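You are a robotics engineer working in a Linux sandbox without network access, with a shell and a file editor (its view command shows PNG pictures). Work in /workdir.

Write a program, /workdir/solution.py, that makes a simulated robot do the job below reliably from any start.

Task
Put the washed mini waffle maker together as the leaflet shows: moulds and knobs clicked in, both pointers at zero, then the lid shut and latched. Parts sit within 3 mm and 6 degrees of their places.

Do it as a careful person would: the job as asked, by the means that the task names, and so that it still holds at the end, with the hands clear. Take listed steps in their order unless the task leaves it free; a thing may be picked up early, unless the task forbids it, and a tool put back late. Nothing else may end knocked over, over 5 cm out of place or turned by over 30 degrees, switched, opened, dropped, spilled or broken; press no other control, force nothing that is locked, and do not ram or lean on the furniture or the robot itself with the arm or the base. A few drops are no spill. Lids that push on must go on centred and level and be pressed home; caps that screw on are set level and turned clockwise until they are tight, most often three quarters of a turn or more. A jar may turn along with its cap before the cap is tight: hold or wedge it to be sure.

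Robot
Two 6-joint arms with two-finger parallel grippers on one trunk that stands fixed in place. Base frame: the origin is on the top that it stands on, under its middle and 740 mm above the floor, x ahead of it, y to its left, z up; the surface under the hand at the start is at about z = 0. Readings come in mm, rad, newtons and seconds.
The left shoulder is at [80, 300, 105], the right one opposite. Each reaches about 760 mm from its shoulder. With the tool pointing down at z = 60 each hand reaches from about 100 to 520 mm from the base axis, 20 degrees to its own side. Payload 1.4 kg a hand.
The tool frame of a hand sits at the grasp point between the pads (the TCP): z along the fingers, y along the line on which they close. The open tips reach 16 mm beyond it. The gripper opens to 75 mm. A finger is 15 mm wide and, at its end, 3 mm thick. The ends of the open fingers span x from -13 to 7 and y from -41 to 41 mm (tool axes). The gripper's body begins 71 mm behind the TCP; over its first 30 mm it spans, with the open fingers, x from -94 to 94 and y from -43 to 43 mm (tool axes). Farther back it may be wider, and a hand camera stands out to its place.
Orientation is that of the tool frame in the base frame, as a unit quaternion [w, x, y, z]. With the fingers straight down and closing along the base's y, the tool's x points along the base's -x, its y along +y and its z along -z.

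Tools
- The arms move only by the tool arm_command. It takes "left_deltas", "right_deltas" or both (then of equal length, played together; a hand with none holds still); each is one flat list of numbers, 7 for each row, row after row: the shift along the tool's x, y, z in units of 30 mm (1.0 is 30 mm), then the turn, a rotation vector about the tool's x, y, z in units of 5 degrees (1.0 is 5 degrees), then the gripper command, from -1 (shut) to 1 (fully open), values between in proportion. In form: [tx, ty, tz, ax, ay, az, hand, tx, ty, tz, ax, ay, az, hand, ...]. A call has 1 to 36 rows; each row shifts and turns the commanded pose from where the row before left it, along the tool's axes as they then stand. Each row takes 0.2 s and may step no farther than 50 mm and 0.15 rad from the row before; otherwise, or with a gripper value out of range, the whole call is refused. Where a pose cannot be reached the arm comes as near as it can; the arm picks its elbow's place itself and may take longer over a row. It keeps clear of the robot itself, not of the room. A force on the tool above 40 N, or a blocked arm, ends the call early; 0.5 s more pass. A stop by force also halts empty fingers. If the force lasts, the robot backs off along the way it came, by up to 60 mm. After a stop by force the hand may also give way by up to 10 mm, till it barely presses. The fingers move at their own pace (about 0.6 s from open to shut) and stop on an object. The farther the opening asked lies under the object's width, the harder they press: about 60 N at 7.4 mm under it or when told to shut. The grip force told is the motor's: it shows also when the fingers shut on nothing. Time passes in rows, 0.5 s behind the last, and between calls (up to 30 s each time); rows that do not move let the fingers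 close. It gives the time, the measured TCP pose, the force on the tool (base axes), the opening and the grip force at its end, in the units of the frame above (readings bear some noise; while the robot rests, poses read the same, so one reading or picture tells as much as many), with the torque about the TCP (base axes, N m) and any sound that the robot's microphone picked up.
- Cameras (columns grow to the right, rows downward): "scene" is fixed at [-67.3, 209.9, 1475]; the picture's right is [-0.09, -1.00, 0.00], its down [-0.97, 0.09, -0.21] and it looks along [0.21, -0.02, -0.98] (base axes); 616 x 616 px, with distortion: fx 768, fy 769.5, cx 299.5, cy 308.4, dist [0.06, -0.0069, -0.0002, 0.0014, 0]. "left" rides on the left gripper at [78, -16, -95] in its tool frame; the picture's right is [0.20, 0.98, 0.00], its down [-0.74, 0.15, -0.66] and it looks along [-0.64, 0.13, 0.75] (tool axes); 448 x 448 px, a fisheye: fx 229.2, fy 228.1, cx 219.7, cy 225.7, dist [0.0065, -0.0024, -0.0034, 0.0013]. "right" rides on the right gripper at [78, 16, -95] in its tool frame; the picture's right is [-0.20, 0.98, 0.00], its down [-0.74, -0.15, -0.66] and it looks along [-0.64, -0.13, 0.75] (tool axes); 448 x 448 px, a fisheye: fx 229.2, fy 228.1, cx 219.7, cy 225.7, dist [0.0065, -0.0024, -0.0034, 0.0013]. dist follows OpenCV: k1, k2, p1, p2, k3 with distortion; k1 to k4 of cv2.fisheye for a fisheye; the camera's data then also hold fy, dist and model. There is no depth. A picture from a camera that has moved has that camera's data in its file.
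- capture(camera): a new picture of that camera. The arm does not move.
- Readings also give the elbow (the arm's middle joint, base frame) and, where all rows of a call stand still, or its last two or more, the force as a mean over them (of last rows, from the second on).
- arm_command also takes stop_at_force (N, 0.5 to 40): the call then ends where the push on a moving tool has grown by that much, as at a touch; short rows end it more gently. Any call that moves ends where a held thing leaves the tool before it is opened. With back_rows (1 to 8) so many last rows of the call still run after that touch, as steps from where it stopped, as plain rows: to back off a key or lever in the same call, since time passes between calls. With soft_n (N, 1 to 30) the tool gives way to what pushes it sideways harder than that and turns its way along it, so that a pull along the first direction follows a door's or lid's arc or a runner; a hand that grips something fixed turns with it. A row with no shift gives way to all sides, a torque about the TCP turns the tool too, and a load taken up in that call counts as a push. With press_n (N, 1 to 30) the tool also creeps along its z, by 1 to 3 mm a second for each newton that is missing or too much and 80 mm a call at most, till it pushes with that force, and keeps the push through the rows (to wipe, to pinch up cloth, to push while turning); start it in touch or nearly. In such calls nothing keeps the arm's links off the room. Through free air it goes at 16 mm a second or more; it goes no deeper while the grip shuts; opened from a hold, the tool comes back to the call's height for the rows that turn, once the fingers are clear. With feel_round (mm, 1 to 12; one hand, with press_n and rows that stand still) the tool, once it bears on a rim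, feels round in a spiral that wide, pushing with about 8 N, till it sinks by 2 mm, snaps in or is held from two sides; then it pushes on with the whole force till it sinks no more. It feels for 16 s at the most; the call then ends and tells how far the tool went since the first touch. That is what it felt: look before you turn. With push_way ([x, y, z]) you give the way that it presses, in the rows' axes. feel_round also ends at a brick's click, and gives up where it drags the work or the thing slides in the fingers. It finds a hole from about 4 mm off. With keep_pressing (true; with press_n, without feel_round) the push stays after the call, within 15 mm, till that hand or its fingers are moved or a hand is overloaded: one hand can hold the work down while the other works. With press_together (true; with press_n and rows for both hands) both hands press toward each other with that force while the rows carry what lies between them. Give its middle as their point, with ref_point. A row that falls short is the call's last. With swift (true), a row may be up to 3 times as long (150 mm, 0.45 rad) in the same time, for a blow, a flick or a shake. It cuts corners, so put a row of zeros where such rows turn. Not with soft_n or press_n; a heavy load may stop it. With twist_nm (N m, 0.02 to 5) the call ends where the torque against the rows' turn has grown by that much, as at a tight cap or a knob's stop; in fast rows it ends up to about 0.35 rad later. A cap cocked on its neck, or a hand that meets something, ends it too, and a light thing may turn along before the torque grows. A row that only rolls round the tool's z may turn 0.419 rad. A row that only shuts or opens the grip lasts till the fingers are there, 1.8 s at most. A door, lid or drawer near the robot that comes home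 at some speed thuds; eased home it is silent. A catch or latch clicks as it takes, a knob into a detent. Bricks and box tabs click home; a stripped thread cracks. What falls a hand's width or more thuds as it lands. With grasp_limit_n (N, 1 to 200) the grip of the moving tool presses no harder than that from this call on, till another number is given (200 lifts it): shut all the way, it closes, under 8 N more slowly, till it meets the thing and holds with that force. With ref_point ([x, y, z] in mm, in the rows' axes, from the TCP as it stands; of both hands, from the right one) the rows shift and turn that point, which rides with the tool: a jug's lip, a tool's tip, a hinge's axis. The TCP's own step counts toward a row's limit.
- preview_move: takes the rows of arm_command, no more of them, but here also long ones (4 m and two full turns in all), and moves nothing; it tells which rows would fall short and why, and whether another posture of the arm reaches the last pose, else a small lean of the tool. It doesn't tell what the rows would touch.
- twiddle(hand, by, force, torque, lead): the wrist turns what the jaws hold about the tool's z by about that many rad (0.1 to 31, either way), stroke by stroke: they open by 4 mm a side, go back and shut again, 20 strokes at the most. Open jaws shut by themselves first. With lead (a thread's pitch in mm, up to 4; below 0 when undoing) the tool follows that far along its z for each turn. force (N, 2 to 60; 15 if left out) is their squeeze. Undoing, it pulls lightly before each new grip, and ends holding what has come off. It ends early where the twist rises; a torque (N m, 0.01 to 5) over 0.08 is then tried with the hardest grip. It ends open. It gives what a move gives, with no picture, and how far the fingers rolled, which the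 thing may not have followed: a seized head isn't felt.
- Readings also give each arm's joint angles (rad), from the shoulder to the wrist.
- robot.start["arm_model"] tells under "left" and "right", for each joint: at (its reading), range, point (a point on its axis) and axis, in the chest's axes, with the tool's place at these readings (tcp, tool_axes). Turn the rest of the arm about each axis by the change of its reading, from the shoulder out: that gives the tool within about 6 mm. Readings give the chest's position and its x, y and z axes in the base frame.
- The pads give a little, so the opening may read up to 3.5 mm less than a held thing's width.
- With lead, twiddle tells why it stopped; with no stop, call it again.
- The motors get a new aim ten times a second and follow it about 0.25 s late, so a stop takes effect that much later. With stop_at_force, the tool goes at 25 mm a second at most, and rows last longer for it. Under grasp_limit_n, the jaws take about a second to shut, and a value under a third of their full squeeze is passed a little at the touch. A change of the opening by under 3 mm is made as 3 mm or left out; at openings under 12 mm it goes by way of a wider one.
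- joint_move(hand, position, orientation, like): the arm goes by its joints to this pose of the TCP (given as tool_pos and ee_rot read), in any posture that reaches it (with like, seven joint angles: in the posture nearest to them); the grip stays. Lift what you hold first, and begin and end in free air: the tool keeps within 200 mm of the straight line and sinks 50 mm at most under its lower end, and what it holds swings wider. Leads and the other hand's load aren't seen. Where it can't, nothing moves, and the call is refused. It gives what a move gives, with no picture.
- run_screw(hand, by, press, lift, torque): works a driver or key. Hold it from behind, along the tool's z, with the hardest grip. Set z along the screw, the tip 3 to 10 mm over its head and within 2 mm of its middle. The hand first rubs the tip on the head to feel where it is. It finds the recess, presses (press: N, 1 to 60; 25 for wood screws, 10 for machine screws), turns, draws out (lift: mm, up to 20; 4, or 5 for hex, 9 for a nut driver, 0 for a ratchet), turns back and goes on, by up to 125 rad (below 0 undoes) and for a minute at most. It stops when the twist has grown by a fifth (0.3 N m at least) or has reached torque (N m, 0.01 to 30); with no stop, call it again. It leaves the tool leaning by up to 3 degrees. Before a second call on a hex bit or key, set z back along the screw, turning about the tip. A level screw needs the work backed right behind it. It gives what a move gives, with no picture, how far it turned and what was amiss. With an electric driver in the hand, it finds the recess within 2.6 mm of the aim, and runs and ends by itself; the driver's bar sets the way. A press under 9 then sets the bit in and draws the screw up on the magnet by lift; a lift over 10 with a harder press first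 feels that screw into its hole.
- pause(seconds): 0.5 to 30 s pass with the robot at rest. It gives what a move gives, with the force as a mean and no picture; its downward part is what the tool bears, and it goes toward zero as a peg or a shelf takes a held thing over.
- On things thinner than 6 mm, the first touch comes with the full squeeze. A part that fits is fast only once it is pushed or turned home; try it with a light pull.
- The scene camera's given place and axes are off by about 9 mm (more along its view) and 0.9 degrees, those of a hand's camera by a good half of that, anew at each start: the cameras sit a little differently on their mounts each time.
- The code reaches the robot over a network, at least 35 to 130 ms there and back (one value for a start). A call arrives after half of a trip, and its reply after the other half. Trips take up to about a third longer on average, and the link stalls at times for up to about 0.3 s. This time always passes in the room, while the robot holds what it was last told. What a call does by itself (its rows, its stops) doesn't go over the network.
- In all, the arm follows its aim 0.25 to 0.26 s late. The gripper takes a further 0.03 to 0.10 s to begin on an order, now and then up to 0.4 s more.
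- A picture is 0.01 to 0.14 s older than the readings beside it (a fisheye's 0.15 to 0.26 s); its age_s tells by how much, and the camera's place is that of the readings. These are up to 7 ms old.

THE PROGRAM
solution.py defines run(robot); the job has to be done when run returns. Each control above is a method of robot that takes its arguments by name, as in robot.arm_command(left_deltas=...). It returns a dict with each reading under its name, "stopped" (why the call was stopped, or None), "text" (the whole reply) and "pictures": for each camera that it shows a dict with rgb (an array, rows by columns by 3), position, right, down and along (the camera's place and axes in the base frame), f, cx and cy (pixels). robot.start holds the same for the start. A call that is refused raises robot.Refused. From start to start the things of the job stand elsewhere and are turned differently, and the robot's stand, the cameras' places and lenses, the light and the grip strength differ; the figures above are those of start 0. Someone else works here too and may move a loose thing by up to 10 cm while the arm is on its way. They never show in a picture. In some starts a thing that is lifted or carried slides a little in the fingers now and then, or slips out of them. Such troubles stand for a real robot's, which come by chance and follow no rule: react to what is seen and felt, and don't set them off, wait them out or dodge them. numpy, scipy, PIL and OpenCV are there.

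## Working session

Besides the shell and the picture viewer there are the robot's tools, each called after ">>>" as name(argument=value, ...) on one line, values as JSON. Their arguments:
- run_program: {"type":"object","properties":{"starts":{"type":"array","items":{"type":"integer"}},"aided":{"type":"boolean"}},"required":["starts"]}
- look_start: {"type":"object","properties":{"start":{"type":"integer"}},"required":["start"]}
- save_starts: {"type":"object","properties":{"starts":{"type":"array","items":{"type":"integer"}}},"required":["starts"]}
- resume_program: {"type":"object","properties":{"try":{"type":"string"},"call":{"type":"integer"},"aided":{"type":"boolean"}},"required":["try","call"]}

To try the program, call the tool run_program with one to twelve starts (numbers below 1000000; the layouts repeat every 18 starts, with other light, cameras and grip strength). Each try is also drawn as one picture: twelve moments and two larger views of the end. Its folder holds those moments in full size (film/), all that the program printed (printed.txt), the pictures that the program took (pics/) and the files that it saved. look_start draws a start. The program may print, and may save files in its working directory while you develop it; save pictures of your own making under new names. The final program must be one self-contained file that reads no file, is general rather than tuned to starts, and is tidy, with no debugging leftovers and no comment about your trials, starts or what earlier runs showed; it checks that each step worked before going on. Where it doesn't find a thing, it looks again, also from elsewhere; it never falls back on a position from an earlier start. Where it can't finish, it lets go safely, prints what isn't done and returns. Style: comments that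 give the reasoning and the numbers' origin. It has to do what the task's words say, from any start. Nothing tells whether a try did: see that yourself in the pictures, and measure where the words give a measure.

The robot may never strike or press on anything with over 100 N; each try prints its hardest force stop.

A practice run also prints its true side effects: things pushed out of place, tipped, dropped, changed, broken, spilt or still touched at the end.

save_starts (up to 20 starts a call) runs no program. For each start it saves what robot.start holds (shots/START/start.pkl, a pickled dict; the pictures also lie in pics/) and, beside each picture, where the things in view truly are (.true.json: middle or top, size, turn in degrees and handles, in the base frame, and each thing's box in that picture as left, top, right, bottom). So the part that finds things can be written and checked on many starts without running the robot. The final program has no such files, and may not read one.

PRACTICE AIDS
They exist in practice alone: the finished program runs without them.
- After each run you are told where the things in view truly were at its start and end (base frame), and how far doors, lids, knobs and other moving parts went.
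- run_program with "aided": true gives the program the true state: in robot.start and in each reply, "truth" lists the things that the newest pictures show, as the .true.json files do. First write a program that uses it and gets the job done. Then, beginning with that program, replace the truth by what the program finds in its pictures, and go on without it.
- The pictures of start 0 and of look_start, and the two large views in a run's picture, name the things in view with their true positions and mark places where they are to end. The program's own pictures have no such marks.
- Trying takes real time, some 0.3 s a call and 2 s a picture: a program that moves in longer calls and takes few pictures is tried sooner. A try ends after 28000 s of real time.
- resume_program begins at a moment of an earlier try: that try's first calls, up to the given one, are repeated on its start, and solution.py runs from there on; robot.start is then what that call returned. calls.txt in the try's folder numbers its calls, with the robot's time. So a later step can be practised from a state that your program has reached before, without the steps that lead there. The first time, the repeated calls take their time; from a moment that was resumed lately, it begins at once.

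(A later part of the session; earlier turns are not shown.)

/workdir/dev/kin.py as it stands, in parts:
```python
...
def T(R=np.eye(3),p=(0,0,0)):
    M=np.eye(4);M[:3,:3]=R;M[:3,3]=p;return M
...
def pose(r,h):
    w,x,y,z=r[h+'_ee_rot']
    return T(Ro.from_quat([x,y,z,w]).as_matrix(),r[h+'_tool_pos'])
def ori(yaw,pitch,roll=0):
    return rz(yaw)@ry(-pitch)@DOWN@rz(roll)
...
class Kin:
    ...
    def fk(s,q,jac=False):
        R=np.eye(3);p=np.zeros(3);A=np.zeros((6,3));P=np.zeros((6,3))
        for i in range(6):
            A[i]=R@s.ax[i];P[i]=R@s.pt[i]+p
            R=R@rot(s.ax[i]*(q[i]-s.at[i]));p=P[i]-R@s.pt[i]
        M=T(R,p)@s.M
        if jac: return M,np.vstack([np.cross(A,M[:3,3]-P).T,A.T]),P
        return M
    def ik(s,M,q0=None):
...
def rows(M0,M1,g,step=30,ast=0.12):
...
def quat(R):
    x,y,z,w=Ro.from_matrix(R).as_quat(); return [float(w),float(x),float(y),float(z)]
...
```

View /workdir/v/a.png

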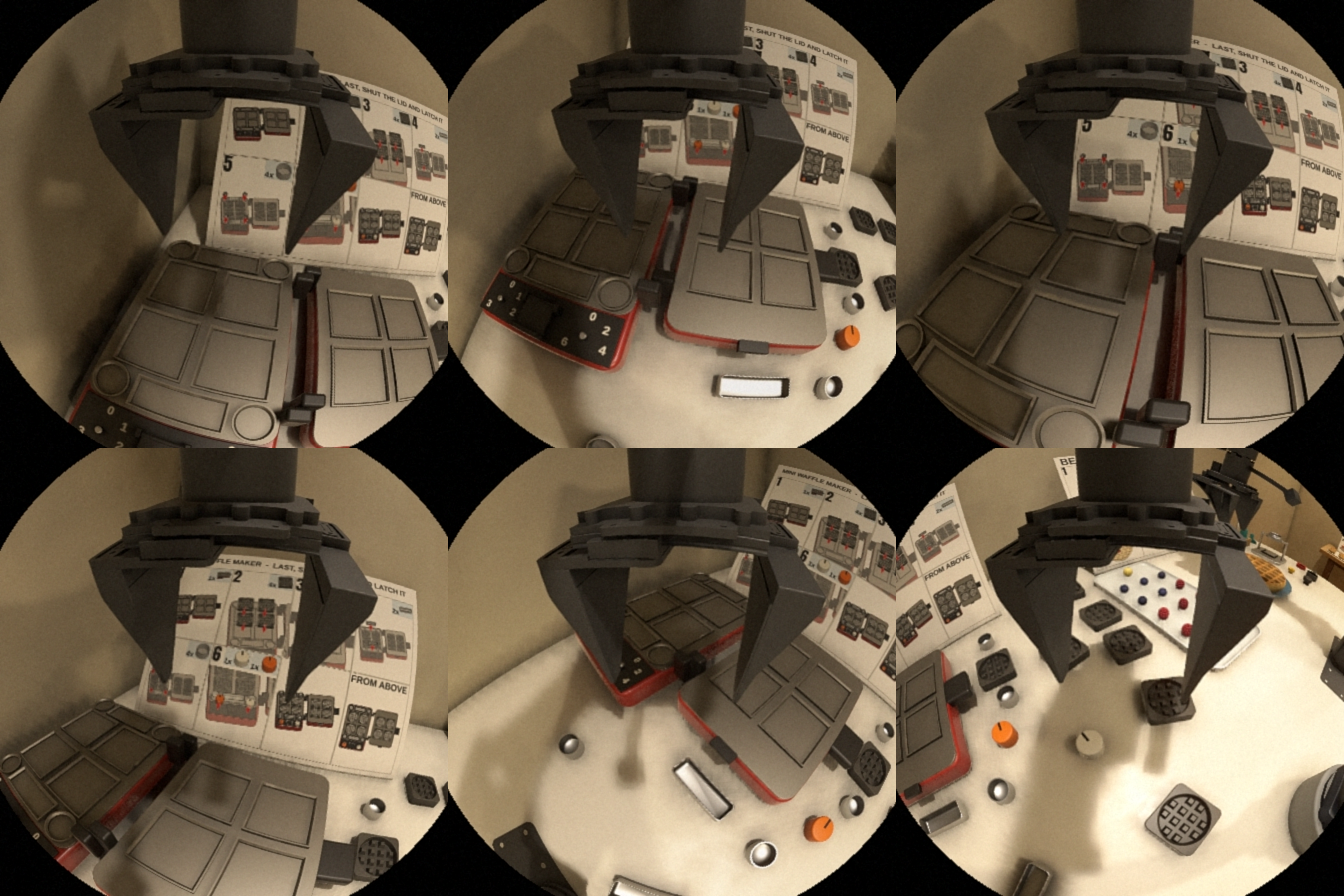

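```bash
cd /workdir && cat > solution.py <<'E'
import sys,time,pickle; sys.path.insert(0,'/workdir/dev')
from kin import *
np.set_printoptions(precision=1,suppress=True,linewidth=160)
def run(robot):
    s=robot.start; h='left'; K=Kin(s,h); S={}
    def jm(M):
        r=robot.joint_move(hand=h,position=list(M[:3,3]),orientation=quat(M[:3,:3])); S['C']=M; return r
    def play(qs):
        rw=[]
        for q in qs:
            M=K.fk(q); rw+=rows(S['C'],M,1.,49,0.149); S['C']=M
        r=robot.arm_command(left_deltas=rw)
        return K.ik(pose(r,h),qs[-1]),r
    out=[]
    for p,yaw,pit in [((400,340,110),5,0),((440,520,110),0,12),((240,40,90),-30,0)]:
        M=T(ori(yaw,pit),p); q0=K.ik(M); r=jm(M); print('jm',(K.ik(pose(r,h),q0)-q0)*1e3)
        for name,prof in (('1row',[0]),('3row',[.66,.33,0]),('ease',[.6,.3,.13,.05,.015,0]),('slow',np.linspace(.93,0,14))):
            b=np.array([-20,-60,-45,-50,-45,-45])*1e-3; E=[]
            for k in range(5):
                qt=q0+np.random.default_rng(k).normal(size=6)*.004
                q,r=play([qt+b*.5,qt+b,qt+b,qt+b]+[qt+b*f for f in prof]+[qt])
                E.append((q-qt)*1e3)
            q2,_=play([qt]*5); q3,_=play([q2]*3)
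            print(name,np.mean(E,0),np.std(E,0),'creep',(q2-q)*1e3,'relax',(q3-q2)*1e3)
E
```

```text
(no output)
```

>>> run_program(starts=[0,4])

```text
start 0: the program ran to its end; ended at 207 s after 87 calls; force stops 0; side effects: none; picture: runs/007_start0/film.png
truly, at the start (base frame, mm): mini waffle maker middle [382.0, 513.0, 28.0], turned -92.0 degrees; drip trough middle [260.0, 326.0, 8.0], turned -91.0 degrees; drip trough middle [153.0, 271.0, 8.0], turned -58.0 degrees; corner cup middle [180.0, 443.0, 8.0], turned -62.0 degrees; corner cup middle [256.0, 239.0, 8.0], turned -72.0 degrees; corner cup middle [358.0, 185.0, 8.0], turned -87.0 degrees; corner cup middle [485.0, 183.0, 8.0], turned -100.0 degrees; mini mould middle [132.0, 112.0, 7.0], turned -80.0 degrees; mini mould middle [239.0, 34.0, 7.0], turned -120.0 degrees; mini mould middle [416.0, 185.0, 7.0], turned -95.0 degrees; mini mould middle [339.0, 13.0, 7.0], turned -100.0 degrees; mini mould middle [380.0, 90.0, 7.0], turned -81.0 degrees; mini mould middle [418.0, 4.0, 7.0], turned -90.0 degrees; mini mould middle [532.0, 89.0, 7.0], turned -96.0 degrees; mini mould middle [520.0, 10.0, 7.0], turned -98.0 degrees; heat knob middle [312.0, 207.0, 9.0], turned -92.0 degrees
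truly, at the end (base frame, mm): mini waffle maker middle [382.0, 513.0, 28.0], turned -92.0 degrees; drip trough middle [260.0, 326.0, 8.0], turned -91.0 degrees; drip trough middle [153.0, 271.0, 8.0], turned -58.0 degrees; corner cup middle [180.0, 443.0, 8.0], turned -62.0 degrees; corner cup middle [256.0, 239.0, 8.0], turned -72.0 degrees; corner cup middle [358.0, 185.0, 8.0], turned -87.0 degrees; corner cup middle [485.0, 183.0, 8.0], turned -100.0 degrees; mini mould middle [132.0, 112.0, 7.0], turned -80.0 degrees; mini mould middle [239.0, 34.0, 7.0], turned -120.0 degrees; mini mould middle [416.0, 185.0, 7.0], turned -95.0 degrees; mini mould middle [339.0, 13.0, 7.0], turned -100.0 degrees; mini mould middle [380.0, 90.0, 7.0], turned -81.0 degrees; mini mould middle [418.0, 4.0, 7.0], turned -90.0 degrees; mini mould middle [532.0, 89.0, 7.0], turned -96.0 degrees; mini mould middle [520.0, 10.0, 7.0], turned -98.0 degrees; heat knob middle [312.0, 207.0, 9.0], turned -92.0 degrees
jm [  2.4 -12.7   0.2  13.2 -12.   17.1]
1row [ -7.  -22.9 -14.9 -14.3 -16.1 -15.6] [1.6 1.9 4.8 2.8 1.5 1.3] creep [-0.1 -0.9  2.1 -1.2 -0.  -0.1] relax [-0.8 -0.4 -1.5 -1.9 -2.3 -0.7]
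3row [ -6.5 -24.9 -13.1 -18.2 -15.7 -17.5] [1.5 3.7 4.6 3.2 1.3 1.6] creep [ 0.3  1.5 -1.1  1.6  0.2  0.3] relax [-2.5 -0.9 -1.1 -1.6 -4.4 -2.3]
ease [ -7.3 -25.6  -7.5 -18.2 -16.1 -16.6] [1.  1.8 2.4 1.2 1.4 1.1] creep [ 0.2 -0.5  1.5 -1.   0.   0.2] relax [-1.  -1.2 -1.2 -1.6 -0.4 -0.9]
slow [ -6.5 -21.6 -12.1 -16.1 -15.1 -15.4] [1.9 3.2 2.7 3.1 2.  2.2] creep [ 0.8 -1.1  2.3 -1.4  2.   0.8] relax [-0.3 -1.4 -0.1 -2.3 -2.3 -0.2]
jm [-17.4 -15.5  21.6  -3.1  35.3  51.6]
1row [ -7.5 -24.1 -15.1 -18.3 -17.1 -16.6] [2.7 4.3 4.5 2.5 1.6 2.7] creep [ 0.5  0.9 -0.4  1.3  1.5  2.3] relax [-2.4 -0.3 -2.7  2.3 -3.4 -2. ]
3row [ -8.9 -25.   -9.6 -17.5 -19.3 -16.8] [0.6 1.7 8.4 4.3 2.2 1.8] creep [ 0.4 -0.9  2.8 -1.9  0.1  0.4] relax [-0.7  0.1 -2.9  2.2 -2.9 -0.4]
ease [ -8.9 -28.3   0.8 -21.4 -18.3 -13.6] [0.4 2.5 5.8 1.1 2.  2. ] creep [ 0.2 -0.5  1.6 -1.1  0.   0.2] relax [-1.5 -0.6 -1.7  0.8 -1.3 -1.2]
slow [ -8.4 -25.6  -8.2 -17.2 -18.8 -15.6] [1.4 3.7 6.1 5.7 2.3 3. ] creep [ 0.8  1.7 -1.8  1.9  1.3  0.6] relax [-1.3 -0.2 -2.5  1.8 -3.1 -0.9]
jm [ -0.   26.3 -14.9  15.7 -27.4 -31.8]
1row [ -4.2 -21.4 -12.6 -17.7 -17.3 -13.6] [2.4 3.5 3.6 2.6 2.3 2.3] creep [-0.6 -0.8  1.7  0.6 -1.2  1.4] relax [-1.1  0.1 -1.3 -1.1 -3.3 -2.9]
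3row [ -4.4 -18.9 -17.4 -12.2 -16.6 -15.5] [1.3 1.9 1.4 1.3 2.1 3.5] creep [-0.5  0.5  0.4  0.7 -1.2 -0.5] relax [-1.4 -1.3 -0.6 -2.1 -2.   0.6]
ease [ -4.9 -21.1 -13.4 -17.1 -17.3 -13.9] [0.4 1.4 3.2 1.6 1.2 2.3] creep [ 0.6  2.3 -0.4  0.8  0.4  0.6] relax [-0.8  1.3 -3.3  0.8 -1.6 -0.7]
slow [ -1.3 -17.6 -18.2 -16.6 -17.5 -10.4] [2.4 1.7 3.2 2.6 2.  4.6] creep [1.  0.4 0.3 0.5 1.6 1. ] relax [ 1.3 -1.  -1.8 -1.2 -2.  -1.1]

start 4: the program ran to its end; ended at 212 s after 87 calls; force stops 0; side effects: none; picture: runs/007_start4/film.png
truly, at the start (base frame, mm): mini waffle maker middle [390.0, 415.0, 28.0], turned -87.0 degrees; drip trough middle [274.0, 220.0, 8.0], turned -91.0 degrees; drip trough middle [281.0, 134.0, 8.0], turned -98.0 degrees; corner cup middle [202.0, 230.0, 8.0], turned -65.0 degrees; corner cup middle [225.0, 130.0, 8.0], turned -58.0 degrees; corner cup middle [442.0, 109.0, 8.0], turned -97.0 degrees; corner cup middle [411.0, 35.0, 8.0], turned -91.0 degrees; mini mould middle [166.0, 36.0, 7.0], turned -93.0 degrees; mini mould middle [155.0, -100.0, 7.0], turned -117.0 degrees; mini mould middle [258.0, -9.0, 7.0], turned -70.0 degrees; mini mould middle [272.0, -102.0, 7.0], turned -91.0 degrees; mini mould middle [430.0, -26.0, 7.0], turned -88.0 degrees; mini mould middle [408.0, -99.0, 7.0], turned -84.0 degrees; mini mould middle [553.0, -19.0, 7.0], turned -93.0 degrees; mini mould middle [518.0, -97.0, 7.0], turned -102.0 degrees; heat knob middle [356.0, 1.0, 9.0], turned -66.0 degrees
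truly, at the end (base frame, mm): mini waffle maker middle [390.0, 415.0, 28.0], turned -87.0 degrees; drip trough middle [274.0, 220.0, 8.0], turned -91.0 degrees; drip trough middle [281.0, 134.0, 8.0], turned -98.0 degrees; corner cup middle [202.0, 230.0, 8.0], turned -65.0 degrees; corner cup middle [442.0, 109.0, 8.0], turned -97.0 degrees; corner cup middle [411.0, 35.0, 8.0], turned -91.0 degrees; mini mould middle [166.0, 36.0, 7.0], turned -93.0 degrees; mini mould middle [155.0, -100.0, 7.0], turned -117.0 degrees; mini mould middle [258.0, -9.0, 7.0], turned -70.0 degrees; mini mould middle [272.0, -102.0, 7.0], turned -91.0 degrees; mini mould middle [430.0, -26.0, 7.0], turned -88.0 degrees; mini mould middle [408.0, -99.0, 7.0], turned -84.0 degrees; mini mould middle [553.0, -19.0, 7.0], turned -93.0 degrees; mini mould middle [518.0, -97.0, 7.0], turned -102.0 degrees; heat knob middle [356.0, 1.0, 9.0], turned -66.0 degrees; raspberry middle [403.0, -270.0, 14.0], turned 63.0 degrees
jm [ -0.5 -13.9   0.6   6.  -12.5  16.3]
1row [ -5.  -28.6  -4.7 -25.  -13.6 -13.1] [2.3 3.7 4.4 3.3 1.1 2.8] creep [-1.6  3.1  0.2  5.  -3.4 -1.6] relax [ 1.3 -1.6  0.7 -5.3  1.6  1.3]
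3row [ -7.7 -26.5  -6.9 -25.7 -13.9 -17. ] [0.9 3.9 4.4 2.7 1.  2.9] creep [ 0.9  2.2 -2.3  3.9  2.4  0.8] relax [-2.   0.2 -2.4 -1.6 -2.4  0.1]
ease [ -7.1 -25.4  -9.6 -24.9 -14.7 -14.4] [1.8 3.4 3.2 1.1 2.  3.5] creep [ 0.5 -1.   2.2 -1.2  0.   0.5] relax [-0.8  0.7 -1.6 -0.9 -2.2 -0.7]
slow [ -7.3 -27.5  -6.3 -26.8 -14.8 -16.2] [0.8 3.7 3.8 2.7 1.3 2. ] creep [ 0.3  1.5 -1.1  1.6  0.2  0.3] relax [-1.  -2.4  1.1 -4.7 -0.6 -0.9]
jm [ 93.7 -55.2  33.3  95.7   9.5  51.3]
1row [ 91.1 -48.5  17.9 117.6 -15.7 -11.8] [3.2 6.4 6.9 6.6 2.3 2.8] creep [0. 0. 0. 0. 0. 0.] relax [ 8.3 -2.1 -1.2  6.3 -2.4  0.1]
3row [ 91.5 -46.4  12.4 123.  -14.9 -14.3] [3.3 5.2 2.3 5.8 2.6 0.7] creep [-0.2  2.3 -3.6  3.1  0.9 -0.3] relax [ 8.6 -5.8  7.1 -0.1 -3.2  0.6]
ease [ 91.6 -45.1   9.8 123.2 -16.4 -14.5] [3.3 3.1 3.3 4.9 1.1 1.3] creep [-0.5 -2.1  3.4 -3.  -0.7  1.8] relax [ 9.1 -0.1 -2.3  7.3 -1.5 -1.2]
slow [ 92.  -44.6   9.5 118.6 -15.8 -14.2] [3.3 3.7 4.5 4.2 2.7 2. ] creep [-0.  -0.1  0.6 -0.5 -0.  -0. ] relax [ 8.6 -2.7  0.9  4.7 -2.1  2.5]
jm [  1.9  31.9 -16.6  28.1 -22.1 -32.4]
1row [ -6.1 -21.9 -16.7 -20.3 -13.  -15.2] [3.5 3.9 6.3 2.7 1.2 1.2] creep [ 0.4  2.5 -2.2  3.6  2.1  2.3] relax [-0.1 -1.8  0.8 -3.  -2.  -0. ]
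3row [ -2.4 -22.2 -17.  -20.7 -13.5 -12.8] [2.9 3.2 1.4 3.1 1.5 3.3] creep [-0.5  1.  -0.3  0.9 -1.2 -0.5] relax [-0.5 -1.8  0.2 -4.  -0.8 -0.4]
ease [ -5.7 -23.2 -13.  -22.3 -15.2 -15.2] [3.3 1.1 2.9 3.3 1.3 1.6] creep [ 0.  -0.5  1.4 -1.   0.   0. ] relax [-1.  -0.8 -0.4 -2.7 -2.  -0.9]
slow [ -0.5 -19.9 -18.2 -21.7 -14.5  -9.6] [2.2 1.1 2.5 2.7 1.7 2.2] creep [-0.1 -0.8  1.9 -1.  -0.  -0.1] relax [ 1.6 -0.6  0.5 -4.  -1.9  1.7]
```

```bash
cd /workdir && cat > solution.py <<'E'
import sys,time,pickle; sys.path.insert(0,'/workdir/dev')
from kin import *
np.set_printoptions(precision=1,suppress=True,linewidth=160)
def run(robot):
    s=robot.start; h='left'; K=Kin(s,h); S={}
    def jm(M):
        r=robot.joint_move(hand=h,position=list(M[:3,3]),orientation=quat(M[:3,:3])); S['C']=M; return r
    def play(qs):
        rw=[]
        for q in qs:
            M=K.fk(q); rw+=rows(S['C'],M,1.,49,0.149); S['C']=M
        r=robot.arm_command(left_deltas=rw)
        return pose(r,h)[:3,3],r
    for p,yaw,pit in [((400,340,110),5,0),((480,400,110),0,12),((240,40,90),-30,0)]:
        M=T(ori(yaw,pit),p); q0=K.ik(M); r=jm(M)
        for name,prof,sg in (('1row',[0],1),('ease',[.6,.3,.13,.05,.015,0],1),('ease2',[.6,.3,.13,.05,.015,0],-1),('lease',[.7,.45,.3,.2,.13,.08,.05,.03,.015,.005,0],1),('over',[.6,.3,.13,.05,0,.1,.2,.3,.3],1)):
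            b=np.array([-20,-60,-45*sg,-50,-45,-45])*1e-3; E=[]
            for k in range(6):
                qt=q0+np.random.default_rng(k).normal(size=6)*.004
                e=qt+b*prof[-1]
                q,r=play([qt+b*.5,qt+b,qt+b,qt+b]+[qt+b*f for f in prof]+[e])
                E.append(q-K.fk(qt)[:3,3])
            q2,_=play([e]*8)
            print(name,np.mean(E,0),np.std(E,0),'creep',(q2-q))
    p=robot.capture(camera='left'); print({k:v for k,v in p['pictures']['left'].items() if k!='rgb'})
E
```

```text
(no output)
```

>>> run_program(starts=[0])

```text
start 0: the program ran to its end; ended at 300 s after 109 calls; force stops 0; side effects: none; picture: runs/008_start0/film.png
truly, at the start (base frame, mm): mini waffle maker middle [382.0, 513.0, 28.0], turned -92.0 degrees; drip trough middle [260.0, 326.0, 8.0], turned -91.0 degrees; drip trough middle [153.0, 271.0, 8.0], turned -58.0 degrees; corner cup middle [180.0, 443.0, 8.0], turned -62.0 degrees; corner cup middle [256.0, 239.0, 8.0], turned -72.0 degrees; corner cup middle [358.0, 185.0, 8.0], turned -87.0 degrees; corner cup middle [485.0, 183.0, 8.0], turned -100.0 degrees; mini mould middle [132.0, 112.0, 7.0], turned -80.0 degrees; mini mould middle [239.0, 34.0, 7.0], turned -120.0 degrees; mini mould middle [416.0, 185.0, 7.0], turned -95.0 degrees; mini mould middle [339.0, 13.0, 7.0], turned -100.0 degrees; mini mould middle [380.0, 90.0, 7.0], turned -81.0 degrees; mini mould middle [418.0, 4.0, 7.0], turned -90.0 degrees; mini mould middle [532.0, 89.0, 7.0], turned -96.0 degrees; mini mould middle [520.0, 10.0, 7.0], turned -98.0 degrees; heat knob middle [312.0, 207.0, 9.0], turned -92.0 degrees
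truly, at the end (base frame, mm): mini waffle maker middle [382.0, 513.0, 28.0], turned -92.0 degrees; drip trough middle [260.0, 326.0, 8.0], turned -91.0 degrees; drip trough middle [153.0, 271.0, 8.0], turned -58.0 degrees; corner cup middle [180.0, 443.0, 8.0], turned -62.0 degrees; corner cup middle [256.0, 239.0, 8.0], turned -72.0 degrees; corner cup middle [358.0, 185.0, 8.0], turned -87.0 degrees; corner cup middle [485.0, 183.0, 8.0], turned -100.0 degrees; mini mould middle [132.0, 112.0, 7.0], turned -80.0 degrees; mini mould middle [239.0, 34.0, 7.0], turned -120.0 degrees; mini mould middle [416.0, 185.0, 7.0], turned -95.0 degrees; mini mould middle [339.0, 13.0, 7.0], turned -100.0 degrees; mini mould middle [380.0, 90.0, 7.0], turned -81.0 degrees; mini mould middle [418.0, 4.0, 7.0], turned -90.0 degrees; mini mould middle [532.0, 89.0, 7.0], turned -96.0 degrees; mini mould middle [520.0, 10.0, 7.0], turned -98.0 degrees; heat knob middle [312.0, 207.0, 9.0], turned -92.0 degrees
1row [ 6.8  1.  10.4] [0.5 0.9 0.9] creep [-0.3 -0.1 -0.3]
ease [6.5 0.9 9.2] [0.6 0.4 0.4] creep [-0.2 -0.2 -0.3]
ease2 [-1.4  0.9  2.1] [0.3 0.2 0.4] creep [ 0.2 -0.1  0. ]
lease [6.5 1.9 8.6] [1.  0.6 1.3] creep [-0.1 -0.2 -0.1]
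over [ 8.5  2.9 10.6] [0.6 0.3 0.4] creep [0. 0. 0.]
1row [ 6.3  2.1 13.1] [0.8 0.5 2. ] creep [-0.5  0.7 -0.7]
ease [ 5.5  2.2 12.4] [0.3 0.3 1.5] creep [-0.2 -0.2 -0.3]
ease2 [-0.5  0.9  4.8] [0.6 0.8 0.9] creep [0.2 0.  0.1]
lease [ 4.3  2.4 11.9] [1.  0.2 1.8] creep [-0.1 -0.2 -0.4]
over [ 6.1  3.1 14.2] [0.3 0.3 1.7] creep [ 0.   0.  -0.1]
1row [ 4.2 -6.6  9.1] [0.7 1.1 0.7] creep [-0.1  0.2 -0.3]
ease [ 4.6 -6.5  9. ] [0.4 0.6 0.6] creep [-0.3  0.2 -0.2]
ease2 [-1.4  1.4  0.7] [0.3 0.5 0.4] creep [ 0.  -0.2  0.2]
lease [ 4.2 -6.4  8.8] [0.4 0.5 0.5] creep [-0.2  0.1 -0.3]
over [ 5.2 -8.4 10. ] [0.3 0.4 0.3] creep [-0.1  0.1 -0.1]
{'position': array([167.6,  63.2, 193.5]), 'right': array([ 0.3,  0.9, -0. ]), 'down': array([ 0.7, -0.2,  0.7]), 'along': array([ 0.6, -0.3, -0.7]), 'f': 229.2, 'cx': 219.7, 'cy': 225.7, 'fy': 228.1, 'dist': array([ 0., -0., -0.,  0.]), 'model': 'fisheye', 'age_s': 0.203}
```

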